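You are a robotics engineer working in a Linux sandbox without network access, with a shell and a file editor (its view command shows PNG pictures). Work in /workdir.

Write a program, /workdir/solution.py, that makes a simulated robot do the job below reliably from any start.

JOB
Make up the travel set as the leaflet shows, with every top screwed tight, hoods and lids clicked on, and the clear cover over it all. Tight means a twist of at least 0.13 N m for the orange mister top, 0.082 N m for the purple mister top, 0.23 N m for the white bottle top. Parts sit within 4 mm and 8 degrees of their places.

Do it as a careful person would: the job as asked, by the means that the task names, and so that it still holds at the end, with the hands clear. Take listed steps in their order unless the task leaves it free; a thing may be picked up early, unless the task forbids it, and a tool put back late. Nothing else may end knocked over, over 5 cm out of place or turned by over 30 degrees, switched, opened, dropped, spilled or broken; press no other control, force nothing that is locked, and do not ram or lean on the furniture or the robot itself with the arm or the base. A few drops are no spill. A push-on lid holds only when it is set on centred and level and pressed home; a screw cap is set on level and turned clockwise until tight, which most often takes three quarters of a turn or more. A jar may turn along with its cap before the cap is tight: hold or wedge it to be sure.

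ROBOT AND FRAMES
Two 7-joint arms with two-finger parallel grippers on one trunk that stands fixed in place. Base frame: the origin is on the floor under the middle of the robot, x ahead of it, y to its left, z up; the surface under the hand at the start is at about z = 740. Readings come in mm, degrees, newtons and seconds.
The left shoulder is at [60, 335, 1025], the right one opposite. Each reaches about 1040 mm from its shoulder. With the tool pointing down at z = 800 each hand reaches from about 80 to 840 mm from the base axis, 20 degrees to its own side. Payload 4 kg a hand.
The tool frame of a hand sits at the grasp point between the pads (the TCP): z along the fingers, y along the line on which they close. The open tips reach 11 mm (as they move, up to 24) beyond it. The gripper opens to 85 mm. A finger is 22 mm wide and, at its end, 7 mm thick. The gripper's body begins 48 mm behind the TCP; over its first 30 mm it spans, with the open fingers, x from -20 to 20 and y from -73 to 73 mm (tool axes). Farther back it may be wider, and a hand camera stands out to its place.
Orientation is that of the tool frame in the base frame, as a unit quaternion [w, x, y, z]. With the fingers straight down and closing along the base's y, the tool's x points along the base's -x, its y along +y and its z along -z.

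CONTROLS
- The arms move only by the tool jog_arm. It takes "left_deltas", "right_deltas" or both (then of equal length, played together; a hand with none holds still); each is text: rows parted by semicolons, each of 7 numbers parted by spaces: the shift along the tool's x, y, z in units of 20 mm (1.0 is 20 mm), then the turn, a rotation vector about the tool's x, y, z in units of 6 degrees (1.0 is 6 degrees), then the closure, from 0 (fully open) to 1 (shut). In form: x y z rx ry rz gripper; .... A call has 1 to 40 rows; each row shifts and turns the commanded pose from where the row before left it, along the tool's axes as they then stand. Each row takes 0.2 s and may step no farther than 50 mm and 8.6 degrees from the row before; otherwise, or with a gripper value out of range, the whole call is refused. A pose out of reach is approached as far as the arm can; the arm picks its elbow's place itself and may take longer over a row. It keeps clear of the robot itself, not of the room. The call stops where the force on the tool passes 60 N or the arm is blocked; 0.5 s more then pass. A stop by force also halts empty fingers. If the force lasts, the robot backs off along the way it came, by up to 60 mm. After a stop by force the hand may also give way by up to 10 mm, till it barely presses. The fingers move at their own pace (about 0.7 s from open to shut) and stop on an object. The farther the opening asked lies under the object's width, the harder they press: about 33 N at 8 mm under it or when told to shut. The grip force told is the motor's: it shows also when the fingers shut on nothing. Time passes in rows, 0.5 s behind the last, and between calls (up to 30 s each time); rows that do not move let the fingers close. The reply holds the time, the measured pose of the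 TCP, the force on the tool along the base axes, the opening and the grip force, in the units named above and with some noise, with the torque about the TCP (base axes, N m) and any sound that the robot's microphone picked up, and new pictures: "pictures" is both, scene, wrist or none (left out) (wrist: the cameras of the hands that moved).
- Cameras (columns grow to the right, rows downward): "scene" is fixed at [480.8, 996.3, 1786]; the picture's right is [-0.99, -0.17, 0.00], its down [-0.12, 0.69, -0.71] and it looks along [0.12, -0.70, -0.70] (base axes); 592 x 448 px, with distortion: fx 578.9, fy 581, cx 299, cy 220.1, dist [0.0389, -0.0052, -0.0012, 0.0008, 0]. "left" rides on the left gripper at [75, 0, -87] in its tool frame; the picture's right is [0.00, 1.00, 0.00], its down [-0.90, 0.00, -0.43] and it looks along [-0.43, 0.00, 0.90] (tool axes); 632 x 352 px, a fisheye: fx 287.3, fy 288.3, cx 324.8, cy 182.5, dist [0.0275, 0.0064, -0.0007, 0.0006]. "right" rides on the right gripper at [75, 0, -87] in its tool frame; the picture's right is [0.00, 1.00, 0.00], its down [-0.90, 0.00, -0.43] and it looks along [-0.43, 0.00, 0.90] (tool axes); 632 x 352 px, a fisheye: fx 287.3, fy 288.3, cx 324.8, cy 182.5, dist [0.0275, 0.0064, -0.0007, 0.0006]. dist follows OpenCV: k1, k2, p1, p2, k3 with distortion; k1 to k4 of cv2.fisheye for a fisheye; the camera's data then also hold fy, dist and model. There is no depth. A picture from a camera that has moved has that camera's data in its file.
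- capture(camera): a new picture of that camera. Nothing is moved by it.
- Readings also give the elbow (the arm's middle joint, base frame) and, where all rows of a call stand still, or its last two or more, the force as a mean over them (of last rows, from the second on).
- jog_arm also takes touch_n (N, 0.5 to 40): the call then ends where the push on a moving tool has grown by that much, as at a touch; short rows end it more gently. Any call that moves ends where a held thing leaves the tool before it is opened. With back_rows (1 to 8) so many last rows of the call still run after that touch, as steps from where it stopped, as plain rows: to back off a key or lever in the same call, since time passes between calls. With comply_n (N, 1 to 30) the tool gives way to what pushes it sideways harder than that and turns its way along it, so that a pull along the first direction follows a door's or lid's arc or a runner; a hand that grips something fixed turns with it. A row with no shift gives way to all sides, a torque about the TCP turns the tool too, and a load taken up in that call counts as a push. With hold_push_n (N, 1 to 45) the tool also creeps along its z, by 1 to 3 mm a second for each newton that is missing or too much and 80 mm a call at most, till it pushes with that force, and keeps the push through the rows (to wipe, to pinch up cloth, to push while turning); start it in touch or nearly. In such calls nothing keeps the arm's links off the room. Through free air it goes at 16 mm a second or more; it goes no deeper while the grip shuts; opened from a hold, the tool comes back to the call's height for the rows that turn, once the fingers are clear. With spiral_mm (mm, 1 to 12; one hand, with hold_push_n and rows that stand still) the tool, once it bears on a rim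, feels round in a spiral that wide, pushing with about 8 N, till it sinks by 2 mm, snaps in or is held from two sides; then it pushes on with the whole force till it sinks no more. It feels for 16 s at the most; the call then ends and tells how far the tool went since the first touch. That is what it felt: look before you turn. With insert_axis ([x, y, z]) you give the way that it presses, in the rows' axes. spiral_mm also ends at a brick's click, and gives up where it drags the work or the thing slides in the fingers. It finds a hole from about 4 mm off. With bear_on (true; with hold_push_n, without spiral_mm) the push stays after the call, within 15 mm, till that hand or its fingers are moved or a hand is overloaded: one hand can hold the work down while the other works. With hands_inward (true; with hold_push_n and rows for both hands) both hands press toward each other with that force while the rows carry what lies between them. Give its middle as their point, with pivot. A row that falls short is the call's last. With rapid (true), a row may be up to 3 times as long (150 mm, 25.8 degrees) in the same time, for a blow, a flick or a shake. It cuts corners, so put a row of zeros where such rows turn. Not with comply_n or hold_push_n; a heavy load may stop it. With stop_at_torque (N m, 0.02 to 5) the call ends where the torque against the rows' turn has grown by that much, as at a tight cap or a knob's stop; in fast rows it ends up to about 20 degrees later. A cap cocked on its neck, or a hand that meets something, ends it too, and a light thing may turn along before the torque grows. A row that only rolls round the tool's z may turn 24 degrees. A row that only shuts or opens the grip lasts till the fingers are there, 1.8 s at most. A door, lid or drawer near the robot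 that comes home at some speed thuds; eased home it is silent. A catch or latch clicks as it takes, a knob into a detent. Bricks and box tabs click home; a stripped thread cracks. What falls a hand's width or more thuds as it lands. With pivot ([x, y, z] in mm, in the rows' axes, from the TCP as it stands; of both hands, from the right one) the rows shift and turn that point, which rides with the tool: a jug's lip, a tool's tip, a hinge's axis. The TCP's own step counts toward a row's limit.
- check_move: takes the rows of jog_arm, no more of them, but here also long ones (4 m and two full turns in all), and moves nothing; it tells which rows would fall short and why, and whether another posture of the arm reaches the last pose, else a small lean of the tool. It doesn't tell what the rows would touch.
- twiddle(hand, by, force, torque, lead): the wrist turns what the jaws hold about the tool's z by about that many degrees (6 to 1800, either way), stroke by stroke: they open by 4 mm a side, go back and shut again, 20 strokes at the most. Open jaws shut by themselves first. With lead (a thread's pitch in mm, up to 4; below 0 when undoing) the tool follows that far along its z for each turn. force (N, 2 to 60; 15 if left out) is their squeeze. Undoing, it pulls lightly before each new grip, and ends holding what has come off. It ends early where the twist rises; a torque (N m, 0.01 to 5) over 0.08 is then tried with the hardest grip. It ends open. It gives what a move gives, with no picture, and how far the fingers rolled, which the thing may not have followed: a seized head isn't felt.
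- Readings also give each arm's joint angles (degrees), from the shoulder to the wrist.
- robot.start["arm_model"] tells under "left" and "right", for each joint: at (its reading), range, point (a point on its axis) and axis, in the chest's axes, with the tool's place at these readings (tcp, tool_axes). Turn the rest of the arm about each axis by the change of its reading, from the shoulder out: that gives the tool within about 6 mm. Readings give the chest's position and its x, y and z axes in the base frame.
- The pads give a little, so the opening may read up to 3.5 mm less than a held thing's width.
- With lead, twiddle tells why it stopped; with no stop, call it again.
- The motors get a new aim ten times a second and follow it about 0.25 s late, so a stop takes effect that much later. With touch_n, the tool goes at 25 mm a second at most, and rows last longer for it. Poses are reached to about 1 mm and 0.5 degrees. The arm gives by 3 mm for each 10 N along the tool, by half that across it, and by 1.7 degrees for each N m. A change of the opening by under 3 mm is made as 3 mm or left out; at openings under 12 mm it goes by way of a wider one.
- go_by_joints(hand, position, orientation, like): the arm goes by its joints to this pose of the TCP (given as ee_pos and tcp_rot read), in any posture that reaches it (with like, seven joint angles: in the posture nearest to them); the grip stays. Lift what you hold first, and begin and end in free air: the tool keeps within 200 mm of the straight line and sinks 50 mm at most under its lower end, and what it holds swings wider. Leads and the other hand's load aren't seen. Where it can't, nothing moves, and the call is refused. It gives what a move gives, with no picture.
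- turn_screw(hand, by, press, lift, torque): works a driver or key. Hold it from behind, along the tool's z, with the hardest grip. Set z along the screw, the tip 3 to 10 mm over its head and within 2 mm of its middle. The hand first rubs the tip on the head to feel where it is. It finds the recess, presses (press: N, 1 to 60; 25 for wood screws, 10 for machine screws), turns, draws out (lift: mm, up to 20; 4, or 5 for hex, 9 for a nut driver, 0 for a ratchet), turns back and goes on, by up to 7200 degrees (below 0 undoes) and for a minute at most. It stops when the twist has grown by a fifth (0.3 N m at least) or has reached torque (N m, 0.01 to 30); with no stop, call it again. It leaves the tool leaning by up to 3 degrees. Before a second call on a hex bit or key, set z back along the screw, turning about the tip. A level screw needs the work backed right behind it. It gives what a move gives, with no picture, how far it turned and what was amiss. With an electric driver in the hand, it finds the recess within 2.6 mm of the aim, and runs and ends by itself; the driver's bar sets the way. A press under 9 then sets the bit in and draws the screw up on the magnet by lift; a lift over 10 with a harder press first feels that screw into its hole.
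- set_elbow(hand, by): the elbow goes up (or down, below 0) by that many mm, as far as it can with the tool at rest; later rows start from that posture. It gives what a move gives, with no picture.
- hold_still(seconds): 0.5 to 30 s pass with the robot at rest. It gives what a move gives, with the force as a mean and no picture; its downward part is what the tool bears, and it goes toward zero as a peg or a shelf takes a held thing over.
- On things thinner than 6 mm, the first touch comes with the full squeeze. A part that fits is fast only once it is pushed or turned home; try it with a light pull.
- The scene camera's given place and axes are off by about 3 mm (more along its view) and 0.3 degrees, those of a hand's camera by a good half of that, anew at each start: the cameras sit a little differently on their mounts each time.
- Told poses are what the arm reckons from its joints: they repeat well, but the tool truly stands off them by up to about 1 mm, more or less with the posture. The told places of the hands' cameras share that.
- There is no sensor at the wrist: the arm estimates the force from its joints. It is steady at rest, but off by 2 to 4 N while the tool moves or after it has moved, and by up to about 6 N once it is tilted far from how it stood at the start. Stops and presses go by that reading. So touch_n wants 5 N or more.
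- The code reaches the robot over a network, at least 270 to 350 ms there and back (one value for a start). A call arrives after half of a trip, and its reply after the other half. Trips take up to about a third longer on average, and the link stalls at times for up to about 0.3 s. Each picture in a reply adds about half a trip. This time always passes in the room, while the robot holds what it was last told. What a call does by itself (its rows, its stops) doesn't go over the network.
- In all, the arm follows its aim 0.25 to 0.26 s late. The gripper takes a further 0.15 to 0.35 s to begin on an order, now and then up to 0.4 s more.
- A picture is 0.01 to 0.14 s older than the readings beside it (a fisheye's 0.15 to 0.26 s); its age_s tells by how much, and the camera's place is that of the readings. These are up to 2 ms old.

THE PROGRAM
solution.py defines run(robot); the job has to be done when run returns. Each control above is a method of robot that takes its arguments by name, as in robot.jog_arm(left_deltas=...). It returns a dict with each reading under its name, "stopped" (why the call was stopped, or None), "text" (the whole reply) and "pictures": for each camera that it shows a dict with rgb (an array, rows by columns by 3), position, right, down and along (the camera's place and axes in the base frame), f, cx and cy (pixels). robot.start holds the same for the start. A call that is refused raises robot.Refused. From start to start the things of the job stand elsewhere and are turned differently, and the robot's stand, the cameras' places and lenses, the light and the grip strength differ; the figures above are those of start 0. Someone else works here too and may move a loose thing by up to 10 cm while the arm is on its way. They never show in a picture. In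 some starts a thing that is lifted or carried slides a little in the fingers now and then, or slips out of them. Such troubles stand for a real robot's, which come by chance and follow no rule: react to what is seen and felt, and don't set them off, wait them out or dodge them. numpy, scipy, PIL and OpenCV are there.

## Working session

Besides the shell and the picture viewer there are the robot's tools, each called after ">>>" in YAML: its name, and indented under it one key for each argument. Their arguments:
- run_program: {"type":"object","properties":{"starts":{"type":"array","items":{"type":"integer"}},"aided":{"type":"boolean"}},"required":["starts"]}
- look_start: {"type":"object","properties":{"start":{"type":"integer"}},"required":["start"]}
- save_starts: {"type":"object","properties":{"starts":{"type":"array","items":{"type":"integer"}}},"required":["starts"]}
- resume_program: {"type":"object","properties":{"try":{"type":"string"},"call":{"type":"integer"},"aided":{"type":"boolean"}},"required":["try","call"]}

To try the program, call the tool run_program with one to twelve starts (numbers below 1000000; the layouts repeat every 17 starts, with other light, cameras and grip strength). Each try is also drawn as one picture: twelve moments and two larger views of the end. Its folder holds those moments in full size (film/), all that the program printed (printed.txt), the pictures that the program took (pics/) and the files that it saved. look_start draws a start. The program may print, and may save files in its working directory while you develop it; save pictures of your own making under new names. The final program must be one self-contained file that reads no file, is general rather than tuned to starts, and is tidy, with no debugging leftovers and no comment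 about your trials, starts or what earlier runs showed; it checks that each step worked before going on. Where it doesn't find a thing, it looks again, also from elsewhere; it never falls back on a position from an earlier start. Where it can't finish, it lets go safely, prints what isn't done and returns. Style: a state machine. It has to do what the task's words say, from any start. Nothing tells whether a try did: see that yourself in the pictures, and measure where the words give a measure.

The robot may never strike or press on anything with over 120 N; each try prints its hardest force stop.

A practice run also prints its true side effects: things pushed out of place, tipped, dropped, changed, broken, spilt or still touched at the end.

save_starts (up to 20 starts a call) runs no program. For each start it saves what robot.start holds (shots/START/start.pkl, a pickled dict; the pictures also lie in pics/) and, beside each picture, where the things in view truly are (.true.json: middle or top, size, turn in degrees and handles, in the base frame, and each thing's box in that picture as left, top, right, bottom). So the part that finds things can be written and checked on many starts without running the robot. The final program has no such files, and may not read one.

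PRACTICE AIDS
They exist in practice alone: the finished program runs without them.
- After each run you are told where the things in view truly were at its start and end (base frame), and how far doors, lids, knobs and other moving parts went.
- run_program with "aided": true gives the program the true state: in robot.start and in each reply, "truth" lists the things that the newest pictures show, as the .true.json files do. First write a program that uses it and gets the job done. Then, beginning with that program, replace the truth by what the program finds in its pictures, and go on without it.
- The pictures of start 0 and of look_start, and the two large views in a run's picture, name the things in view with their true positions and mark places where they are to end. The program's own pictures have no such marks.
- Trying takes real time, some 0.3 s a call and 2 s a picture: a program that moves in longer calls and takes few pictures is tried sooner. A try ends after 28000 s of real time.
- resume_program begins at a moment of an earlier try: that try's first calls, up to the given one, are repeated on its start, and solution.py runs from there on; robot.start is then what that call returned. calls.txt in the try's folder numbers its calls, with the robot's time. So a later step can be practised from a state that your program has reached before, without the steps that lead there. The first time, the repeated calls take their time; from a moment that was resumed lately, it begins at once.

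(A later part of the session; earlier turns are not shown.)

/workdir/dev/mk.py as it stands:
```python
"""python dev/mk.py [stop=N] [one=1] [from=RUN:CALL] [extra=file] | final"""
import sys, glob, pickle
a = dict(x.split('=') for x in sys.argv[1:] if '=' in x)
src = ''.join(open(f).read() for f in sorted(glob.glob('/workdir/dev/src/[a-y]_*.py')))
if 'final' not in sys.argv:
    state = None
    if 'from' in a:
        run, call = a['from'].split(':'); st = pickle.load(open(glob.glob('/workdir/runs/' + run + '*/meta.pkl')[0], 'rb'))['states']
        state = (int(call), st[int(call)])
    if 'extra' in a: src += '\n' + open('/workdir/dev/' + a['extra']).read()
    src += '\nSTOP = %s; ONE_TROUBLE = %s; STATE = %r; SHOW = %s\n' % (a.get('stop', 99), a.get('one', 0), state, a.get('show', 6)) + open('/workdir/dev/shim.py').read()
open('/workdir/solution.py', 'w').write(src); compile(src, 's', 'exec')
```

```bash
cd /workdir; cat dev/src/g_job.py | head -420
```

```text
# ----------------------------------------------------------------------------------------------- the job

# Where the cameras go to see the whole table, and how that round is varied (shift, heading) when it is made again.
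SURVEY = {'right': ((560, -330), (560, -100), (730, -100), (730, -330)),
          'left': ((560, 370), (560, 120), (730, 120), (730, 370))}
SURVEY_VARIANTS = (((0, 0), 0), ((25, 60), 12), ((-25, -60), -12))
# How often a step may go wrong, end in a knock, or be planned, before it is given up.
TRIES, KNOCKS, ROUNDS = 8, 4, 20
# Degrees by which a hand gives for each N m.
GIVE = 1.7


def probes(rings):
    """Where a part is tried (ahead, aside): at the aim, and in rings round it while it stays on the rim."""
    return [np.zeros(2)] + [0.9 * ring * turn(360 * (i + (ring - 1) / 2) / (2 + 4 * ring))[:2, 0]
                            for ring in range(1, rings + 1) for i in range(2 + 4 * ring)]


@dataclass
class Progress:
    """How far the step at hand has come, and what that has taken."""
    set_in: bool = False
    fast: bool = False
    turned: float = 0.0
    rounds: int = 0
    failures: int = 0
    knocks: int = 0


class Job:
    """The state machine. Each state is a method that returns the next one."""

    def __init__(self, robot):
        self.robot = robot
        reading = dict(robot.start)
        self.arms = {side: Arm(robot, side, reading) for side in HANDS}
        self.table = Table()
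        self.todo, self.progress, self.surveys = list(STEPS), Progress(), 0
        self.arm = self.part = self.goal = self.plan = self.load = self.target = None

    @property
    def step(self):
        return self.todo[0]

    @property
    def grasp(self):
        return GRASPS[self.step.kind]

    @property
    def carried(self):
        return self.load.at(self.arm.tcp, self.arm.axes)

    def other(self, arm):
        return self.arms['left' if arm.side == 'right' else 'right']

    def standing(self, foot, xy=None):
        """The step's part, imagined upright and in line with the case, at its well or at another place."""
        return Thing(self.step.kind, self.table.well(self.step.well) if xy is None else xy, foot, self.table.case.yaw)

    def leaving(self, thing):
        """The hand's pose in which the load is where a thing stands."""
        heading = self.plan.leave.heading
        if thing.kind in (COVER, SPATULA) and thing.upright:
            heading += wrap(thing.yaw - self.load.yaw - heading, 180)
        return self.load.pose(thing, heading)

    def run(self):
        state = self.survey
        while state:
            try:
                state = state()
            except (Trouble, self.robot.Refused) as trouble:
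                print('%s: %s' % (state.__name__, trouble))
                self.progress.failures += 1
                self.progress.knocks += isinstance(trouble, Knock)
                left = min(TRIES - self.progress.failures, KNOCKS - self.progress.knocks)
                state = self.recover if left > 0 else self.give_up if left > -3 else None
        print('Not done: ' + ', '.join(map(str, self.todo)) if self.todo else 'The travel set is made up.')

    # Finding and taking a part.

    def survey(self):
        """Looks over the whole table."""
        shift, heading = SURVEY_VARIANTS[self.surveys % len(SURVEY_VARIANTS)]
        self.surveys += 1
        views = []
        for side, places in SURVEY.items():
            arm = self.arms[side]
            self.other(arm).park()
            camera = attitude(heading, 25) @ CAMERA
            poses = [Pose(point(np.add(xy, shift), 1040) - camera, heading, 25).within_reach(side) for xy in places]
            arm.travel(poses[0].at_height(TRAVEL_HEIGHT))
            seen = [arm.look(85, pose) for pose in poses]
            views += arm.calibrate(seen) if arm.white is None else seen
        self.table.read(views, [step.kind for step in self.todo[self.progress.set_in:]])
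        return self.review if self.progress.set_in else self.choose

    def choose(self):
        """Picks the part for the step, and the hand and hold for it. A part that has gone astray comes first."""
        step, table, tilts = self.step, self.table, self.grasp.tilts
        self.progress.rounds += 1
        if self.progress.rounds > ROUNDS:
            return self.give_up
        self.goal = self.standing(step.seat)
        parts = sorted((part for part in table.loose if part.kind is step.kind),
                       key=lambda part: (not part.doubtful, part.in_order, apart(part.xy, self.goal.xy)))
        if not parts:
            raise Trouble('no %s is to be seen' % step.kind.name)
        options = [(part, () if part.in_order else tilts) for part in parts]
        for self.part, by_way_of in options + [(part, tilts) for part in parts if part.in_order]:
            if self.part.doubtful:
                return self.inspect
            self.plan = plan_transfer(self.part, self.goal, table.things(self.part), by_way_of)
            if self.plan:
                self.arm = self.arms[self.plan.side]
                return self.approach
        # There may be room once the other parts of the same picture are out of the way.
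        self.todo.sort(key=lambda other: (other.number, other is step))
        raise Trouble('no hand has room or reach for the ' + step.kind.name)

    def inspect(self):
        """Looks at a doubtful part from close by. It may turn out to stand in its place."""
        step, table, middle = self.step, self.table, self.part.middle
        self.arm = arm = min(self.arms.values(), key=lambda arm: apart(middle, SHOULDERS[arm.side]))
        self.other(arm).park()
        poses = viewpoints(arm.side, self.part, table.things())
        arm.travel(poses[0].at_height(max(TRAVEL_HEIGHT, poses[0].grip[2])))
        was_fast, self.progress.fast = self.progress.fast, False
        part, goal = table.examine([arm.look(85, pose) for pose in poses], self.part), self.standing(step.seat)
        turned = wrap(part.yaw - goal.yaw, 180) if step.kind is SPATULA else 0
        askew = max(part.tilt, abs(turned)) > (20 if step.kind in HOODS else 10)
        if askew or apart(part.middle, goal.xy) > 4.5 or not -9 < part.foot - step.seat < 4.5:
            self.progress.turned = 0.0
            return self.choose
        table.loose.remove(part)
        self.note_set_in(was_fast)
        return self.done if self.progress.fast else self.fasten

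    def approach(self):
        """Goes over the part and measures its place."""
        arm, part, plan, table = self.arm, self.part, self.plan, self.table
        self.other(arm).park()
        if part.kind is COVER and plan.end is self.goal:
            # The cover hides most of the case once it is in the hand.
            arm.travel(plan.leave.at_height(TRAVEL_HEIGHT).shifted(-90 * plan.leave.ahead))
            table.refine_case(arm.look(85))
        hover = plan.take.at_height(part.highest + 22)
        sight = replace(hover, lean=float(np.clip(hover.lean, 5, 56)), roll=0.0)
        if sight.turn_to(hover).any():
            sight = sight.at_height(clear_height(sight, hover, self.grasp.wide, table.things(), margin=6))
        arm.travel(sight.at_height(max(TRAVEL_HEIGHT, sight.grip[2])))
        view = arm.look(self.grasp.wide)
        if not self.progress.failures and table.disturbed(view):
            raise Trouble('something has been moved')
        before = replace(part)
        table.locate(arm.look(sight.within_reach(arm.side)), part)
        if apart(before.xy, part.xy) > 5:
            return self.choose
        swing = part.yaw - before.yaw if part.kind in (COVER, SPATULA) else 0.0
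        if abs(part.tilt - 90) < 45:
            swing = wrap(azimuth(part.axis) - azimuth(before.axis))
        self.plan = replace(plan, take=plan.hold.pose(part, plan.take.heading + swing, plan.take.roll))
        return self.grip

    def grip(self):
        arm, grasp, part, take = self.arm, self.grasp, self.part, self.plan.take
        part.doubtful = True
        arm.line_up(take.at_height(arm.told.grip[2] - 2), 1.2)
        # The tips go right down to the table for a thin thing that lies there, or they would ride up on it.
        thin = part.kind in STICKS and part.highest < TABLE + 20
        if arm.move(take.shifted(-6 * thin * UP), pace=2.5 if thin else 5, touch_n=8) and arm.pose.grip[2] > take.grip[2] + 3 * thin:
            raise Trouble('the hand touched something on its way down')
        arm.move(grasp.width - grasp.squeeze, rest=1)
        if not arm.holding or abs(arm.opening - grasp.width) > 3:
            raise Trouble('the fingers did not close on the ' + part.kind.name)
        self.load = Load.gripped(part, arm.pose)
        self.table.loose.remove(part)
        return self.deliver

    # Bringing it to its place.

    def deliver(self):
        return self.aim if self.plan.end is self.goal else self.set_down

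    def carry(self, pose):
        """Brings the load to a pose. It is kept just clear of what is under it, so that it can't fall far."""
        arm = self.arm
        arm.resync()
        start = arm.told
        way = clear_way(start, pose, arm.opening, self.table.things(), self.load.surface)
        heights = [ahead.grip[2] for ahead in way[1:]] + [max(way[-1].grip[2], pose.grip[2])]
        lift, out, over = (end.at_height(min(height, end.grip[2] + rise)) for end, height, rise in (
            (start, heights[0], 30), (start, heights[0], straight_rise(self.load.kind)), (pose, heights[-1], 30)))
        way = [spot.at_height(height).within_reach(arm.side) for spot, height in zip(way, heights)]
        arm.move(lift, pace=10)
        arm.move(out, *way, over, pose, pace=22, swing=5)

    def put_aside(self):
        """Finds a free place for a load that may have slid in the fingers, so that it can be taken anew."""
        plan = plan_setting_down(self.plan, self.load, self.carried, self.standing(self.step.seat), self.table.things())
        self.plan = plan or self.plan
        return self.deliver

    def show(self):
        """Holds a long part that may have slid in the fingers up to the other hand's camera, which sees it from the side."""
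        arm, viewer = self.arm, self.other(self.arm)
        inward = 1 if arm.side == 'right' else -1
        viewer.park()
        shown = Pose(np.array([600.0, 0.0, 980.0]), 25 * inward, self.plan.leave.lean)
        self.carry(shown)
        sights = [Pose(shown.grip + turn(heading) @ (-85, 0, -30), heading, 70) for heading in (-55 * inward, -80 * inward)]
        away = sights[0].shifted(-150 * sights[0].ahead)
        viewer.travel(away)
        views = [viewer.look(85, pose).without([arm]) for pose in sights]
        viewer.move(away)
        viewer.park()
        pivot = self.plan.hold.height
        part, support = fit_swung(views, self.carried, pivot, shown.heading)
        if support > 0.3:
            # Two cameras differ by a few mm, so a small shift says nothing.
            shift = part.centre(pivot) - self.carried.centre(pivot)
            shift *= np.abs(shift) < (3.0, 3.0, 4.0)
            self.load = Load.gripped(replace(part, xy=part.xy - shift[:2], foot=part.foot - shift[2]), arm.pose)
        return self.deliver

    def set_down(self):
        """Leaves the load on the table, or on whatever it meets on the way there."""
        end = self.plan.end
        pose = self.leaving(end)
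        with contextlib.suppress(Knock):
            self.carry(pose.shifted(15 * UP))
            self.arm.move(pose.shifted(-8 * UP), pace=2.5, touch_n=6)
        part = settled(self.carried) if end.tilt < LYING else self.carried.resting(TABLE)
        self.let_go()
        self.table.loose.append(replace(part, doubtful=part.kind is not COVER))
        return self.choose

    def aim(self):
        """Looks at the load and at its place in one picture, from a little way back."""
        arm, step, table = self.arm, self.step, self.table
        pose = over = self.leaving(self.standing(step.rim + step.kind.tail + 6))
        if step.kind is not COVER:
            drop = over.grip[2] + 122 - step.rim
            back = min(step.kind.radius, 20) + 4 + drop * max(0.12, step.kind.radius / 115)
            pose = replace(over, lean=min(over.lean, 44)).shifted(-back * over.ahead)
        self.carry(pose.at_height(clear_height(pose, over, arm.opening, table.things(), self.load.surface, 5)))
        view, before = arm.look(), table.well(step.well)
        if not arm.holding:
            raise Trouble('the %s has left the fingers' % step.kind.name)
        part, support = fit_part([view], self.carried, (1.5, 0.3, 0.5, 0.3, 1, 1),
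                                 heading=arm.pose.heading, pivot=self.plan.hold.height)
        if support > 0.3:
            self.load = Load(part, view.tcp, view.tool)
        if step.kind is COVER:
            table.confirm_case(view)
        else:
            view = view.without([self.carried])
            table.refine_case(view)
        self.target = table.well(step.well)
        if apart(self.target, before) > 12:
            return self.aim
        for below in table.in_well(step.well)[-1:]:
            if below.kind is not MISTER:
                seen, support = fit_part([view], below, (0.5, 0.5, 0.5, 2, 2, 0), (4, 3, 2, 1.5))
                if support < 0.25:
                    raise Trouble('the %s is not in its well' % below.kind.name)
                self.target = seen.top[:2]
        return self.tip_in if step.kind is FUNNEL else self.insert

    def tip_in(self):
        """The funnel's wide rim has hardly any play. Its near edge goes in first, and stays on the wall as it is righted."""
        arm, step, leave = self.arm, self.step, self.plan.leave
        above, *way = (self.leaving(replace(self.standing(foot, self.target + shift * leave.ahead[:2]),
                                            axis=tuple(-attitude(leave.heading, tilt)[:, 2])))
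                       for shift, foot, tilt in ((2, step.rim + 10, 12), (2, step.rim + 2, 12), (-2, step.rim + 1, 12),
                                                 (-4.5, step.rim - 6, 2), (-4, step.seat - 3, 0)))
        arm.line_up(above, 0.6, self.load.foot)
        arm.move(*way, pace=2, swing=2.5, touch_n=9)
        if self.carried.foot > step.seat + 3.5:
            arm.move(above, pace=6)
            raise Trouble('the funnel does not go in')
        return self.release

    def insert(self):
        """Lowers the load into its place, and feels about for it if it stays on the rim."""
        arm, step = self.arm, self.step
        arm.sounds.clear()
        above = self.leaving(self.standing(step.rim + 3, self.target))
        arm.line_up(above.at_height(arm.told.grip[2]), 1.0, self.load.foot)
        if arm.told.grip[2] > above.grip[2] + 12 and arm.move(above, pace=5, touch_n=7):
            raise Trouble('the %s touched something on its way down' % step.kind.name)
        for probe in probes(self.grasp.rings + (self.progress.failures > 1)):
            xy = self.target + turn(above.heading)[:2, :2] @ probe
            arm.line_up(self.leaving(self.standing(step.rim + 2.5, xy)), 0.35, self.load.foot)
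            bottom = arm.told.shifted((step.seat - 3 - self.carried.foot) * UP)
            arm.move(bottom, pace=2.5, touch_n=6)
            if step.seat + 2.5 < self.carried.foot < step.rim - 3:
                arm.move(bottom.shifted(-8 * UP), pace=2.5, touch_n=9)
            if self.carried.foot < step.seat + 3:
                return self.press if step.home and not step.twist else self.release
            arm.move(arm.told.shifted(6 * UP), pace=6)
        raise Trouble('the %s does not go in' % step.kind.name)

    def push_home(self, limit, slipped):
        """Pushes down in small steps till something clicks, the force has reached a limit, or slipped() holds."""
        arm, start = self.arm, self.arm.told
        for depth in range(3, 70, 3):
            if arm.heard_click or arm.push > limit or slipped():
                break
            arm.move(start.shifted(-depth * (UP + 0.15 * start.ahead)), rest=2)
        arm.move(start, pace=8)

    def press(self):
        self.push_home(28, lambda: self.carried.foot < self.step.home - 3)
        return self.release

    def let_go(self):
        self.arm.resync()
        self.arm.move(self.grasp.loose, rest=1)
        self.load = None
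        self.arm.move(self.arm.told.shifted(30 * UP), pace=10)

    def release(self):
        self.let_go()
        self.note_set_in(self.arm.heard_click and not self.step.twist)
        return self.check if self.progress.fast else self.fasten

    def note_set_in(self, fast):
        self.part = self.standing(self.step.seat)
        self.table.placed.append((self.step.well, self.part))
        self.progress.set_in, self.progress.fast = True, fast or self.step.home is None

    # Making it fast.

    def fasten(self):
        return self.screw if self.step.twist else self.press_with_tips

    def press_with_tips(self):
        """Presses a hood or a lid home with the tips of the shut fingers."""
        part, things = self.part, self.table.things()
        hold = Hold(25, part.kind.height + 20)
        options = [(*best_pose(side, part, hold, 0, things), side) for side in HANDS]
        _, pose, side = max(options, key=lambda option: option[0])
        if pose is None:
            raise Trouble('no hand has room or reach for the ' + part.kind.name)
        self.arm = arm = self.arms[side]
        self.other(arm).park()
        arm.travel(pose.at_height(TRAVEL_HEIGHT))
        view = arm.look(self.grasp.wide, pose.at_height(part.top[2] + 30).within_reach(side))
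        seen, _ = fit_near(view, part)
        pose = pose.over(seen.top).shifted(4.8 * pose.ahead)
        arm.move(0)
        arm.line_up(pose.at_height(part.top[2] + 24), 0.8)
        arm.sounds.clear()
        arm.move(pose.at_height(part.top[2] + 8), pace=2.5, touch_n=6)
        self.push_home(52, lambda: arm.pose.grip[2] < part.top[2] + 6)
        arm.move(arm.told.shifted(15 * UP), self.grasp.wide)
        self.progress.fast = arm.heard_click
        if not self.progress.fast:
            raise Trouble('the %s has not clicked on' % part.kind.name)
        return self.check

    def screw(self):
        """One hand holds the bottle and feels the twist, the other turns the top stroke by stroke."""
        step, grasp, table, top = self.step, self.grasp, self.table, self.part
        side, first, last, hold = plan_screwing(top, table.case, table.things())
        self.arm = arm = self.arms[side]
        holder = self.other(arm)
        aside = first.heading - hold.heading
        entry = first.toward(last, np.clip((aside - math.copysign(95, aside)) / (first.heading - last.heading), 0, 1))
        holder.park()
        arm.travel(entry.at_height(1000).shifted(-200 * entry.ahead))
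        self.hold_bottle(holder, hold)

        arm.move(grasp.wide, entry.at_height(TRAVEL_HEIGHT).within_reach(side))
        view = arm.look(entry.at_height(top.top[2] + 22).within_reach(side))
        seen, support = fit_near(view, top)
        if support < 0.25:
            raise Trouble('the %s is not on its bottle' % step.kind.name)
        entry, first, last = (pose.over(seen.centre(10)) for pose in (entry, first, last))
        arm.resync()
        if arm.move(grasp.loose, entry, pace=5, touch_n=8):
            raise Trouble('the hand touched something on its way down')
        self.progress.fast = self.turn_tight(holder, first, last)

        arm.move(entry)
        arm.rise()
        arm.move(arm.told.shifted(-150 * entry.ahead + 40 * UP))
        holder.move(45, rest=1)
        holder.park()
        if not self.progress.fast:
            raise Trouble('the %s does not get tight' % step.kind.name)
        return self.check

    def hold_bottle(self, holder, hold):
        table = self.table
        bottle = table.in_well(self.step.well)[0]
        holder.travel(hold.at_height(TRAVEL_HEIGHT).shifted(-60 * hold.ahead))
        before = bottle.xy
        table.refine_case(holder.look(85, hold.at_height(900).shifted(-40 * hold.ahead)))
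        if apart(before, bottle.xy) > 10:
            raise Trouble('the case has been moved')
        hold = hold.shifted(point(bottle.xy - before, 0))
        width = GRASPS[bottle.kind].width
        holder.move(width + 9)
        holder.line_up(hold.at_height(885), 0.8)
        if holder.move(hold, pace=5, touch_n=8):
            raise Trouble('the hand touched something on its way down')
        holder.move(width - 9, rest=1)
        if not holder.holding:
            raise Trouble('the fingers did not close on the ' + bottle.kind.name)

    def turn_tight(self, holder, first, last):
        """Makes strokes till two in a row have twisted the holding hand hard enough. Returns whether they did."""
        arm, step, grasp, progress = self.arm, self.step, self.grasp, self.progress
        at_rest, stroke, twists, tight = holder.pose.heading, first.heading - last.heading, [], 0
        while len(twists) * stroke < 800 and tight < 2:
            sunk = (step.seat - step.home) * min(1.0, progress.turned / 450) * UP
```

```bash
cd /workdir; sed -n 420,510p dev/src/g_job.py; grep -n "def examine" -A48 dev/src/d_find.py
```

```text
            sunk = (step.seat - step.home) * min(1.0, progress.turned / 450) * UP
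            arm.move(grasp.loose, first.shifted(-sunk))
            arm.resync(0.6)
            arm.move(first.shifted(-sunk), grasp.width - grasp.squeeze, first.shifted(-sunk - 3 * UP),
                     last.shifted(-sunk - 4 * UP), swing=6, rest=2)
            if not (arm.holding and holder.holding):
                raise Trouble('the %s or its bottle has left the fingers' % step.kind.name)
            progress.turned += stroke
            twists.append(wrap(at_rest - holder.pose.heading) / GIVE)
            twist = twists[-1] - min(0.0, np.median(twists))
            tight = tight + 1 if twist > max(1.25 * step.twist, 0.25) and progress.turned > 300 else 0
        arm.move(last.shifted(-sunk), grasp.loose)
        return tight == 2

    # Making sure.

    def check(self):
        """Makes sure by a look from above that the part stands in its place."""
        arm, step, part = self.arm, self.step, self.part
        part.foot = step.home or step.seat
        pose = Pose(point(part.xy, max(part.top[2] + 30, 900)), bearing(arm.side, part.xy), 37)
        if step.kind is COVER:
            pose = self.plan.leave.at_height(930)
            if arm.parked:
                self.other(arm).park()
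                arm.travel(pose.at_height(TRAVEL_HEIGHT))
        arm.rise(pose.grip[2])
        view = arm.look(self.grasp.wide + 10, pose.within_reach(arm.side))
        if step.kind is not COVER:
            self.table.refine_case(view)
        if stands_in_place(view, part):
            return self.done
        if step.kind is COVER:
            raise Trouble('the cover does not sit on the case')
        return self.review

    def review(self):
        """Has a closer look taken at a part that was set in, but may not have stayed there."""
        if self.step.kind is COVER:
            return self.check
        self.table.placed.pop()
        self.table.loose.append(self.part)
        self.part.doubtful, self.progress.set_in = True, False
        return self.inspect

    def done(self):
        print('done:', self.step)
        self.part.foot = self.step.home or self.step.seat
        self.todo.pop(0)
        self.progress = Progress()
        self.table.refuted.clear()
        return self.choose if self.todo else self.finish

    # After trouble, and at the end.

    def recover(self):
        if self.load and self.arm.holding:
            return self.put_aside if self.step.kind.foot == TABLE else self.show
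        self.load = None
        self.clear_hands()
        return self.survey

    def clear_hands(self):
        for arm in sorted(self.arms.values(), key=lambda arm: -arm.pose.grip[2]):
            if not arm.parked:
                arm.resync()
                arm.move(arm.opening + 7 if arm.holding else max(arm.opening, arm.width), rest=1)
                arm.park()

    def give_up(self):
        if self.load and self.arm.holding:
            self.put_aside()
            if self.plan.end is self.goal:
                self.plan = replace(self.plan, leave=self.plan.take, end=self.part)
            self.set_down()
        return self.finish

    def finish(self):
        self.clear_hands()


def run(robot):
    Job(robot).run()
440:    def examine(self, views, part):
441-        """Finds out from some close views how a doubtful part stands or lies. Returns it as it is."""
442-        kind = part.kind
443-        self.loose.remove(part)
444-        search = Search(views, kind, self.things())
445-        found, score = search.best(Chart.around(part.middle, 70, 4))
446-        if score > 0.025:
447-            in_hole = kind in STICKS and abs(found.axis[2]) > 0.95
448-            guesses = [found]
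449-            if in_hole:
450-                foot = max(kind.foot, self.level_under(found))
451-                guesses = [Thing(kind, found.middle[:2], foot, yaw) for yaw in range(0, 180, 15)]
452-            elif abs(found.axis[2]) < 0.5:
453-                lying = Thing.about(kind, found.middle, unit(np.multiply(found.axis, (1, 1, 0))), found.yaw)
454-                guesses.append(lying.resting(self.level_under(found)))
455-            found, support = best_fit(search.views, guesses, (2, 2, 2, 4, 4, 8), pivot=search.centre)
456-        if score <= 0.025 or support < (0.3 if kind is MISTER or in_hole else 0.42):
457-            self.refuted.append(part)
458-            raise Trouble('no %s is where one seemed to be' % kind.name)
459-        if kind in HOODS:
460-            found = right_way_round(views, found)
461-        level = self.level_under(found)
462-        gap = found.surface()[:, 2].min() - level
463-        if in_hole:
464-            found.foot = foot
465-        elif abs(found.axis[2]) > 0.975 and kind not in RACK_HOLES and abs(gap) < 8.5:
466-            found = Thing.about(kind, found.middle, np.sign(found.axis[2]) * UP).resting(level)
467-        elif gap < 3.5 and (level == TABLE or gap > -6):
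468-            found = found.resting(level)
469-        self.loose.append(found)
470-        return found
471-
472-    @staticmethod
473-    def locate(view, part):
474-        """Measures the place of a part in a close view from above."""
475-        if part.upright:
476-            rough, score = Table._spot(view, part)
477-            guesses = [replace(rough, xy=rough.xy + shift) for shift in itertools.product((0, -2.5, 2.5), repeat=2)]
478-            found, support = best_fit([view], guesses, (3, 3, 0.3, 0.1, 0.1, 5), (4, 3, 2, 1.5))
479-        else:
480-            found, support = fit_part([view], part, (2, 2, 0.3, 1, 1, 3), (4, 3, 2, 1.5), pivot=np.mean(part.kind.tinted))
481-            score = support
482-        if support < (0.25 if score > 0.05 else 0.5):
483-            part.doubtful = True
484-            raise Trouble('the %s is not where it was seen' % part.kind.name)
485-        part.xy, part.yaw = found.xy, found.yaw
486-        if not part.upright:
487-            part.foot, part.axis = found.foot, found.axis
488-
```

```bash
cd /workdir; cat dev/src/f_plan.py
```

```text
# ---------------------------------------------------------------------------------------------- planning

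@dataclass(frozen=True)
class Hold:
    """How a part sits in a hand.

    With the part upright the hand has this lean, and the point between its tips is at this height over the
    part's foot and this far short of its axis.
    """
    lean: float
    height: float
    short: float = 0.0

    def pose(self, thing, heading, roll=0.0):
        pitch = pitch_of(thing.axis, heading)
        grip = thing.centre(self.height) - self.short * attitude(heading, -pitch, roll)[:, 0]
        return Pose(grip, heading, wrap(self.lean - pitch), roll)

    def serves(self, kind, tilt):
        """Whether a hand with this hold can leave a part on the table at a tilt."""
        poses = [self.pose(tilted(kind, tilt, 0), heading) for heading in (0, 180)]
        return any(LEANS[0] < pose.lean < LEANS[1] and hand_at(pose, GRASPS[kind].loose)[:, 2].min() > TABLE + 1 for pose in poses)

    def contact(self, span):
        """The length along which the pads touch a stretch of the part."""
        heights = np.arange(*span) + 0.5
        x, _, z = attitude(0, self.lean).T @ (np.full_like(heights, self.short), 0 * heights, heights - self.height)
        return np.count_nonzero((np.abs(x) < 10.5) & (z < 10.5) & (z > -26))


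@dataclass(frozen=True)
class Grasp:
    """How a kind of thing is taken.

    It has its width over a span of heights. Standing, it is gripped at one height and with one of the leans.
    Set down at one of the tilts it stands, falls onto its foot, or lies. If it stays on the rim of its place, it
    is tried in so many rings round the aim.
    """
    width: float
    span: tuple
    height: float
    leans: tuple = (37, 30, 44, 23, 14, 5)
    tilts: tuple = (0, 90)
    squeeze: float = 9.0
    rings: int = 2

    @property
    def wide(self):
        return self.width + 13

    @property
    def loose(self):
        return self.width + 7

    @property
    def usual(self):
        """The holds for a standing part, each with its merit."""
        return [(-1.5 * rank, Hold(lean, self.height)) for rank, lean in enumerate(self.leans)]

    @property
    def possible(self):
        """All holds in which the pads have enough of the part, each with its merit."""
        low, high = self.span
        heights = np.linspace(low - 6, high + 6, 7)
        holds = [Hold(*values) for values in itertools.product(range(-175, 180, 10), heights, np.linspace(-10, 10, 7))]
        return [(min(hold.contact(self.span), 20) / 3 - abs(hold.height - (low + high) / 2) / 12, hold)
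                for hold in holds if hold.contact(self.span) >= 6]


GRASPS = {MISTER: Grasp(33, (4, 66), 60), CAP: Grasp(27, (0, 22), 19, tilts=(0, 20, 90)),
          POT: Grasp(42.6, (0, 21), 28.5, (25, 32, 18, 8), (0, 25, 90), rings=1),
          LID: Grasp(45, (0, 11), 17, (25, 32, 39, 15, 5), (0, 45, 65, 93), rings=1),
          FUNNEL: Grasp(11, (36, 54), 52, (25, 32, 18, 8), (0, 35, 110)),
          DROPPER: Grasp(14, (57, 78), 70, (18, 24, 30), (90,)), SPATULA: Grasp(16, (53, 78), 68, (18, 24, 30), (90,)),
          COVER: Grasp(15.5, (115, 131), 131, (50, 44, 56), (0,), 12, rings=1),
          **dict.fromkeys((GREEN, YELLOW, PINK), Grasp(36, (4, 62), 55)),
          **dict.fromkeys((ORANGE_TOP, PURPLE_TOP), Grasp(24, (0, 16), 17.5, tilts=(90,))),
          **dict.fromkeys(HOODS, Grasp(22, (0, 24), 19, tilts=(0, 15, 90), squeeze=5))}
# The least and the greatest lean of a hand at work.
LEANS = (-46, 71)
# A part that is set down with a greater tilt stays lying.
LYING = 80.0
# The hand that holds a bottle in its well does so with the very tips, this far short of the bottle's axis.
HOLD_BACK = 4.0


@dataclass(frozen=True)
class Step:
    """A part, with the number of its picture in the leaflet, and its well.

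    The heights are those of its foot: on the rim, set in, and fastened by a twist (N m) or with a click.
    """
    number: int
    kind: object
    well: int
    rim: float
    seat: float
    home: float = None
    twist: float = None

    def __str__(self):
        return self.kind.name + ('' if self.well is None else ' at well %d' % (self.well + 1))


STEPS = (*(Step(2, kind, well, PLATE, 748) for well, kind in enumerate((MISTER, MISTER, GREEN, YELLOW, PINK))),
         Step(3, ORANGE_TOP, 0, 838, 828, 824.5, 0.13), Step(3, PURPLE_TOP, 1, 838, 828, 824.5, 0.082),
         Step(4, ORANGE_HOOD, 0, 862.5, 843, 842), Step(4, PURPLE_HOOD, 1, 862.5, 843, 842),
         *(Step(5, CAP, well, 834, 825, 821, 0.23) for well in (2, 3, 4)),
         *(Step(6, POT, well, PLATE, 758) for well in (5, 6)),
         *(Step(7, LID, well, 788, 782, 779) for well in (5, 6)),
         Step(8, FUNNEL, 7, PLATE, 758), Step(8, DROPPER, 8, PLATE, 748), Step(8, SPATULA, 9, PLATE, 748),
         Step(9, COVER, None, PLATE, 761))


@functools.cache
def tilted(kind, tilt, heading):
    """A part that rests on the table with its middle over the origin, and leans toward a heading."""
    return Thing.about(kind, np.zeros(3), -attitude(heading, -tilt)[:, 2], heading).resting(TABLE)


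def hand_at(pose, opening):
    return pose.tcp + hand_points(round(opening)) @ pose.axes.T


def clearance(points, things, floor=TABLE):
    """The least distance of some points from the table and the things on it."""
    points = points[(points[:, 2] < 900) & (points[:, 0] > TABLE_EDGE - 25)]
    gaps = [25.0, points[:, 2].min(initial=900) - floor]
    for thing in things:
        reach = 175 if isinstance(thing.kind, Fixture) else 50 if thing.upright else 125
        near = points[np.abs(points[:, :2] - thing.xy).max(1) < reach]
        if len(near) and min(gaps) > 0:
            gaps.append(thing.distance(near).min())
    return min(gaps)


def around(xy, things):
    """The things other than the part that stands at a place."""
    return [thing for thing in things if apart(thing.xy, xy) > 8 or thing.kind in (CASE, RACK)]


def headings(side, thing):
    """The headings of a hand whose fingers close squarely on a thing."""
    toward = bearing(side, thing.xy)
    if thing.kind in (SPATULA, COVER) and thing.tilt < 45:
        options = thing.yaw + np.array((90, 270) if thing.kind is SPATULA else (0, 180))
    elif thing.upright:
        options = toward + np.arange(-72, 73, 8)
    else:
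        turns = np.arange(0, 360, 10)
        options = azimuth(thing.axis) + turns[np.abs(np.sin(np.radians(turns))) * math.hypot(*thing.axis[:2]) < 0.14]
    return [toward + aside for aside in wrap(options - toward) if abs(aside) <= 100]


def straight_rise(kind):
    """How far a part is lifted straight up, to come clear of its neighbours."""
    return 60 + 0.6 * kind.tail


def rate(side, pose, opening, thing, others):
    """How good a pose on a thing is to work in. It is less than 0 if the hand doesn't fit or can't rise from there."""
    rise = 1005 - pose.grip[2] if thing.kind is COVER else straight_rise(thing.kind)
    spare = min(pose.spare(side), pose.shifted(rise * UP).spare(side, FULL_REACH))
    if spare < 0 or not LEANS[0] < pose.lean < LEANS[1]:
        return -1
    points = hand_at(pose, opening)
    if clearance(points, others if thing.kind is COVER else [thing] + others) < 1:
        return -1
    beside = [other for other in others if other.distance(point(pose.grip, TABLE)) > 0]
    aside = wrap(pose.heading - bearing(side, pose.grip))
    return (min(clearance(points, beside, 0), 12) + 4 * min(spare / 120, 1) + 3 * math.cos(math.radians(aside)) ** 3
            + 6 - abs(pose.roll) / 3)


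def best_pose(side, thing, hold, opening, things, rolls=(0,)):
    """The best pose of a hand with a hold on a thing, after its rating."""
    others = around(thing.xy, things)
    poses = [hold.pose(thing, heading, roll) for heading in headings(side, thing) for roll in rolls]
    return max([(-1, None)] + [(rate(side, pose, opening, thing, others), pose) for pose in poses], key=lambda entry: entry[0])


def ways_to_take(part, holds, things):
    """The best ways to take a part, two for each hand and lean: (rating, merit, side, hold, pose)."""
    ways, rolls = {}, (0, 16, -16) if abs(part.tilt - 90) < 10 else (0,)
    for side, (merit, hold) in itertools.product(HANDS, sorted(holds, key=lambda entry: -entry[0])):
        found = ways.setdefault((side, hold.lean), [])
        if len(found) < 2:
            rating, pose = best_pose(side, part, hold, GRASPS[part.kind].wide, things, rolls)
            if rating >= 0:
                found.append((rating, merit, side, hold, pose))
    return [way for found in ways.values() for way in found]


@dataclass(frozen=True)
class Transfer:
    """A hand, its hold, its poses for taking a part and for leaving it, and the part as it is left."""
    side: str
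    hold: Hold
    take: Pose
    leave: Pose
    end: Thing


def best_transfer(ways, end, things):
    """The best of some ways to take a part that also serves for leaving it as the end stands. None if there is none."""
    plans = []
    for first, merit, side, hold, take in ways:
        second, leave = best_pose(side, end, hold, GRASPS[end.kind].loose, things)
        if second >= 0:
            plans.append((min(first, second) + 0.3 * max(first, second) + merit, Transfer(side, hold, take, leave, end)))
    return max(plans, key=lambda plan: plan[0])[1] if plans else None


def direct_transfer(part, goal, things):
    """The transfer that takes a part to its goal in one go, if there is one."""
    grasp = GRASPS[part.kind]
    plan = best_transfer(ways_to_take(part, grasp.usual, things), goal, things) if part.tilt < 20 else None
    if plan is None and 0 not in grasp.tilts:
        holds = [(merit - hold.lean / 10, hold) for merit, hold in grasp.possible if 0 < hold.lean < 70]
        plan = best_transfer(ways_to_take(part, holds, things), goal, things)
    return plan


def free_spots(part, things, tilt=0.0):
    """The part, imagined with a tilt at the roomiest free places of the table's front, the best first."""
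    chart, spots = Chart((TABLE_EDGE - 10, -500), (900, 500), 5), []
    ground = np.stack([chart.x, chart.y, np.full_like(chart.x, TABLE)], -1)
    room = np.min([chart.x - TABLE_EDGE] + [thing.distance(ground) for thing in things], 0).astype(np.float32)
    for yaw in range(0, 360, 45) if tilt else (0, -45, -90) if part.kind is COVER else (0,):
        model = tilted(part.kind, tilt, yaw)
        shadow = np.zeros((81, 81), np.uint8)
        cv2.fillConvexPoly(shadow, cv2.convexHull(np.round(model.surface()[:, :2] / chart.pitch + 40).astype(np.int32)), 1)
        left = cv2.erode(room, shadow)
        score = np.minimum(left, 50) + 30 - 0.03 * np.hypot(chart.x - part.xy[0], chart.y - part.xy[1])
        score *= (left > (25 if tilt else 12)) * (chart.x < 700) * (np.abs(chart.y) < 340)
        spots += [(value, replace(model, xy=model.xy + xy)) for xy, value in chart.peaks(score, 6 if tilt else 14, 45) if value > 0]
    return [spot for _, spot in sorted(spots, key=lambda entry: -entry[0])]


def plan_transfer(part, goal, things, tilts):
    """The next move of a part: to its goal, or else to a spot, at one of some tilts, from which it gets there.

    None if there is no such move.
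    """
    grasp, plan = GRASPS[part.kind], direct_transfer(part, goal, things)
    if plan or not tilts:
        return plan
    holds = [(merit + 8 * part.upright, hold) for merit, hold in grasp.usual] + (part.kind is not COVER) * grasp.possible
    for tilt in tilts:
        ways = ways_to_take(part, [(merit, hold) for merit, hold in holds if hold.serves(part.kind, tilt)], things)
        plans = (best_transfer(ways, spot, things) for spot in free_spots(part, things, tilt))
        for plan in itertools.islice(filter(None, plans), 16):
            spot = plan.end
            if tilt < LYING and plan_transfer(settled(spot), goal, things, ()):
                return plan
            if tilt > LYING and plan_transfer(spot, goal, things, [other for other in tilts if other < LYING]):
                return plan
    return None


def plan_setting_down(begun, load, part, goal, things):
    """Leads a transfer that has begun to a spot from which the part gets to its goal. None if there is no such spot."""
    for spot in free_spots(part, things, GRASPS[part.kind].tilts[0]):
        plan = best_transfer([(0, 0, begun.side, load, begun.take)], spot, things)
        if plan and direct_transfer(spot, goal, things):
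            return plan
    return None


def settled(part):
    """A tilted part as it stands on the table once it has fallen onto its foot."""
    return Thing(part.kind, part.middle[:2], TABLE, part.yaw)


def clear_way(start, end, opening, things, load=None, margin=10):
    """Poses from the start to over the end, which rise only as the hand and its load (tool frame) have to."""
    shares = np.linspace(0, 1, 2 + int(apart(start.grip, end.grip) / 18 + np.linalg.norm(start.turn_to(end)) / 8))
    height, way = start.grip[2], []
    for pose in (start.toward(end, share) for share in shares):
        while height < 1020:
            level = pose.at_height(height)
            points = [hand_at(level, opening)] + ([] if load is None else [level.tcp + load @ level.axes.T])
            if clearance(np.vstack(points), things) >= margin:
                break
            height += 3
        way.append(pose.at_height(height))
    return way


def clear_height(start, end, *arguments, **options):
    """The lowest height, from that of the end on, at which there is a level way from start to end."""
    return clear_way(start.at_height(end.grip[2]), end, *arguments, **options)[-1].grip[2]


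def viewpoints(side, part, things):
    """Poses from which a hand's camera sees a part from close by and from several sides."""
    heading, poses = bearing(side, part.middle), []
    for farthest, aside in ((100, 0), (25, 90), (-25, 0), (25, -90)):
        for back in range(farthest, farthest - 76, -15):
            camera, lean = part.middle + turn(heading) @ (-back, aside, 175), 25 + back / 4
            pose = Pose(camera - attitude(heading, lean) @ CAMERA, heading, lean).within_reach(side)
            if pose.spare(side, FULL_REACH) > 0:
                break
        poses.append(pose)
    height = max(850, part.highest + 60, *(clear_height(a, b, 85, things, margin=25) for a, b in zip(poses, poses[1:])))
    return [pose.at_height(height).within_reach(side) for pose in poses]


def plan_screwing(top, case, things):
    """Chooses the hand that turns a top and the ends of its stroke, and the other hand's pose on the bottle."""
    grasp, plans = GRASPS[top.kind], []
    others = around(top.xy, things)
    across = wrap(case.yaw + 90, 180)
    for side, away in (('left', 1), ('right', -1)):
        holds = [Pose(point(top.xy, 795), across + away * angle, 70) for angle in range(20, -11, -5)]
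        holds = [pose.shifted(-HOLD_BACK * pose.ahead) for pose in holds]
        hold = next((pose for pose in holds if clearance(hand_at(pose, 45), others) > 4), None)
        if hold is None:
            continue
        other_hand = cKDTree(hand_at(hold, 36))
        for lean in (40, 46, 52, 58):
            stroke = []
            for heading in np.sort(hold.heading - away * np.arange(68, 121, 2.5))[::-1]:
                pose = Pose(point(top.xy, top.foot + grasp.height), heading, lean)
                points = hand_at(pose.shifted(-4 * UP), grasp.loose)
                fits = (pose.shifted(20 * UP).spare(side) > 0 and clearance(points, others) > 4
                        and other_hand.query(points, distance_upper_bound=20)[0].min() > 8)
                stroke = stroke + [pose] if fits else []
                if len(stroke) > 4:
                    plans.append((len(stroke) - 0.1 * lean, side, stroke[0], stroke[-1], hold))
    if not plans:
        raise Trouble('the hands have no room to screw on the ' + top.kind.name)
    return max(plans, key=lambda plan: plan[0])[1:]
```

```bash
cd /workdir; cat dev/shim.py; cat dev/bang.sh; cat /tmp/f.sh; python dev/mk.py show=6
```

```text
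# ======== DEV SHIM ========
import pickle, base64, zlib, time, traceback, dataclasses
np.set_printoptions(suppress=True, precision=2, linewidth=220)
KINDS = {k.name: k for k in (MISTER, GREEN, YELLOW, PINK, ORANGE_TOP, PURPLE_TOP, ORANGE_HOOD, PURPLE_HOOD, CAP, POT, LID, FUNNEL, DROPPER, SPATULA, CASE, RACK, COVER)}
LOG = []; META = {}; CALL = [0]; JOB = [None]; QUIET = [0]
def log(*a):
    LOG.append('%4d ' % CALL[0] + ' '.join(str(x) for x in a))
def T(t): return '%s(%.1f,%.1f,%.1f y%.1f %s%s)' % (t.kind.name[:9], *t.xy, t.foot, t.yaw, 'ax%.1f,%.1f' % tuple(np.degrees(t.axis[:2])) if t.tilt < 12 else 't%.0f az%.0f' % (t.tilt, azimuth(t.axis)), ' ?' * t.doubtful)
def PS(p): return '%s h%.1f l%.1f r%.1f' % (p.grip.round(1), p.heading, p.lean, p.roll)
class Spy:
    def __init__(s, r): s.r = r; s.start = r.start; s.Refused = r.Refused; s.truth = r.start.get('truth')
    def __getattr__(s, n):
        f = getattr(s.r, n)
        def g(**k):
            CALL[0] += 1
            try: r = f(**k)
            except s.Refused as e: log('  . REFUSED', n, e); raise
            if r.get('truth'): s.truth = r['truth']
            notes = [l[:140] for l in r['text'].split('\n') if l and not l.startswith(('left_', 'right_', 'chest', 'time_s', 'left joints', 'right joints', 'truth', 'picture'))]
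            h = k.get('hand') or k.get('camera') or ('left' if 'left_deltas' in k else 'right')
            ax = Rotation.from_quat(np.roll(r[h + '_tcp_rot'], -1)).as_matrix(); p = Pose.of(np.array(r[h + '_ee_pos']), ax)
            log('  .', n[:3], h[0], '%.0fs' % r['time_s'], PS(p), 'F', r[h + '_wrist_force'], 'o', r[h + '_opening'], r[h + '_grip_force'],
                'J', np.round(r[h + '_joint angles']).astype(int) if n[0] == 'g' else '', {x: k[x] for x in k if x in ('touch_n', 'spiral_mm')} or '', notes or '')
            return r
        return g
_look = Arm.look
def look(self, *a):
    v = _look(self, *a); v.call = CALL[0]
    META[CALL[0]] = (self.side, {k: x for k, x in v.picture.items() if k != 'rgb'}, v.tcp, v.tool, v.opening, self.camera_offset, self.white)
    tr = self.robot.truth
    if tr and JOB[0].todo:
        key = JOB[0].step.kind.name.split()[-1] if JOB[0].step.kind is not MISTER else 'mister bottle'
        log('    truth', '; '.join('%s %s y%d t%d %s' % (t['name'][:13], [int(x) for x in t['centre'][:2]], t['yaw'], t['tilt'], [int(x) for x in t['foot_top_z']]) for t in tr if (key in t['name'] or t['name'] == 'travel case' or t['tilt'] > 3)))
    return v
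Arm.look = look
th = lambda t: (t.kind.name, [float(x) for x in t.xy], float(t.foot), float(t.yaw), tuple(float(x) for x in t.axis), bool(t.doubtful))
ht = lambda t: Thing(KINDS[t[0]], np.array(t[1]), *t[2:])
_fp = fit_part
def best_fit(views, guesses, *a, **k):
    g = max(guesses, key=lambda g: _fp(views, g, *a, **k)[1]); return fit_part(views, g, *a, **k)
def fit_part(views, part, freedom, *a, **k):
    r, s = _fp(views, part, freedom, *a, **k); view = views[0]
    if not QUIET[0]:
        log('    fit', T(part), '->', T(r), 'top', r.top, 's%.2f' % s)
        META.setdefault('fits', []).append((view.call, part.kind.name, part.xy, part.foot, part.yaw, part.axis, freedom, a, k, (r.xy, r.foot, r.yaw, r.axis), s))
    return r, s
_best = Search.best
def best(self, chart):
    QUIET[0] = 1; r = _best(self, chart); QUIET[0] = 0; log('    search', self.kind.name, r[0] and T(r[0]), '%.3f' % r[1])
    META.setdefault('searches', []).append(([v.call for v in self.views], self.kind.name, [th(t) for t in self.things], (chart.x.mean(), chart.y.mean()), r[0] and th(r[0]), r[1], JOB[0].robot.truth)); return r
Search.best = best
_fc = fit_case
def fit_case(views, case, *a):
    r, s = _fc(views, case, *a); log('    case', T(r), 's%.2f' % s); return r, s
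_tt = Job.turn_tight
def turn_tight(self, holder, first, last):
    rest, move, tw = holder.pose.heading, self.arm.move, []
    def spy(*a, **k):
        r = move(*a, **k)
        if k.get('swing') == 6: tw.append(wrap(rest - holder.pose.heading) / GIVE)
        return r
    self.arm.move = spy
    try: return _tt(self, holder, first, last)
    finally: del self.arm.move; log('    twists', self.step.kind.name, 'stroke %.0f' % (first.heading - last.heading), np.round(tw, 2))
Job.turn_tight = turn_tight
def dump(j):
    return dict(case=th(j.table.case), rack=th(j.table.rack), loose=[th(t) for t in j.table.loose], placed=[(w, th(t)) for w, t in j.table.placed], todo=[STEPS.index(s) for s in j.todo],
                progress={k: float(v) if isinstance(v, float) else int(v) for k, v in dataclasses.asdict(j.progress).items()}, side=j.arm and j.arm.side,
                arms={s: (a.camera_offset.tolist(), a.white.tolist(), float(a.width), a.parked) for s, a in j.arms.items()})
def restore(j, d):
    j.table.case, j.table.rack = ht(d['case']), ht(d['rack']); j.table.loose = [ht(t) for t in d['loose']]; j.table.placed = [(w, ht(t)) for w, t in d['placed']]
    j.todo = list(STEPS[-d['todo']:]) if isinstance(d['todo'], int) else [STEPS[i] for i in d['todo']]; j.surveys = 1; j.arm = j.arms.get(d['side'])
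    j.progress = Progress(**d['progress']) if 'progress' in d else Progress(set_in=d['fastening'])
    if j.progress.set_in: j.part = j.table.placed[-1][1]
    for s, (o, w, width, parked) in d['arms'].items():
        a = j.arms[s]; a.camera_offset, a.white, a.width, a.parked = np.array(o), np.array(w), width, parked
class Halt(Exception): pass
def traced(name):
    f = getattr(Job, name)
    def g(self):
        if name in ('choose', 'fasten'):
            META.setdefault('states', {})[CALL[0]] = dump(self)
            if name == 'choose' and len(STEPS) - len(self.todo) >= STOP: raise Halt()
        log('==', name, self.todo and self.step)
        try: r = f(self)
        except (Trouble, self.robot.Refused) as e:
            log('!! TROUBLE' if str(e) != '-' else 'trouble', name, e)
            if ONE_TROUBLE and name not in ('approach', 'choose'): raise Halt()
            raise
        if name == 'survey': log('    world', [T(t) for t in self.table.things()], [a.camera_offset for a in self.arms.values()])
        if name in ('choose', 'put_aside') and r.__name__ in ('approach', 'deliver'):
            p = self.plan; log('    plan', p.side, T(self.part), 'take', PS(p.take), 'leave', PS(p.leave), p.hold if name == 'choose' else '', '' if p.end is self.goal else 'VIA ' + T(p.end))
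        if name == 'inspect': log('    inspected', r.__name__, T((self.table.loose if r.__name__ == 'choose' else self.table.things())[-1]))
        if name == 'check' and r.__name__ == 'review' or name in ('press_with_tips', 'put_aside', 'show'): log('!!', name, self.step, r.__name__)
        return r
    g.__name__ = name; setattr(Job, name, g)
for n in 'survey choose inspect approach grip put_aside show set_down aim tip_in insert press release fasten press_with_tips screw check review recover give_up finish'.split():
    traced(n)
def print(*a): log('PRINT', *a)
def run(robot):
    import builtins
    j = JOB[0] = Job(Spy(robot)); t0 = time.process_time()
    if STATE:
        CALL[0] = STATE[0]; restore(j, STATE[1]); real = j.survey
        def first():
            j.survey = real; return j.fasten if j.progress.set_in else j.choose
        j.survey = first
    try: j.run()
    except Halt: pass
    except Exception: log('!! CRASH', traceback.format_exc())
    open('log.txt', 'w').write('\n'.join(LOG) + '\n'); pickle.dump(META, open('meta.pkl', 'wb'))
    builtins.print('left', len(j.todo), 'cpu %.0f' % (time.process_time() - t0), *[l[:900 if 'CRASH' in l else 110] for l in LOG if '!!' in l][:SHOW], sep=' | ')
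# bang.sh RUN starts...
r=$1; shift; cd /workdir/runs
for s in "$@"; do echo "### $s: $(grep -h '!!' ${r}_start$s/log.txt | grep -v 'press_with_tips.* check$' | sed 's/!! //; s/TROUBLE //; s/stopped in row.*hand): //; s/ at well [0-9]*//; s/is where one seemed to be/there/; s/no hand has room or reach for the/NOROOM/; s/\[.*//' | cut -c1-85 | awk '{c=$1; $1=""; if ($0==p) n++; else {if (p!="") printf "%s%s%s |", pc, p, (n>1?" x" n:""); p=$0; pc=c; n=1}} END {print pc p (n>1?" x" n:"")}')"; done
f () 
{ 
    awk -v a=$2 -v b=$3 '$1>=a && $1<=b' ${R:-042}_start$1/log.txt | grep "$4" | sed 's/travel case[^;]*;//; s/np.float64//g; s/  */ /g' | cut -c1-${5:-230} | awk '{k=$0; sub(/^ *[0-9]+ */,"",k); if (k!=p) print; p=k}' | head -${6:-12}
}
```

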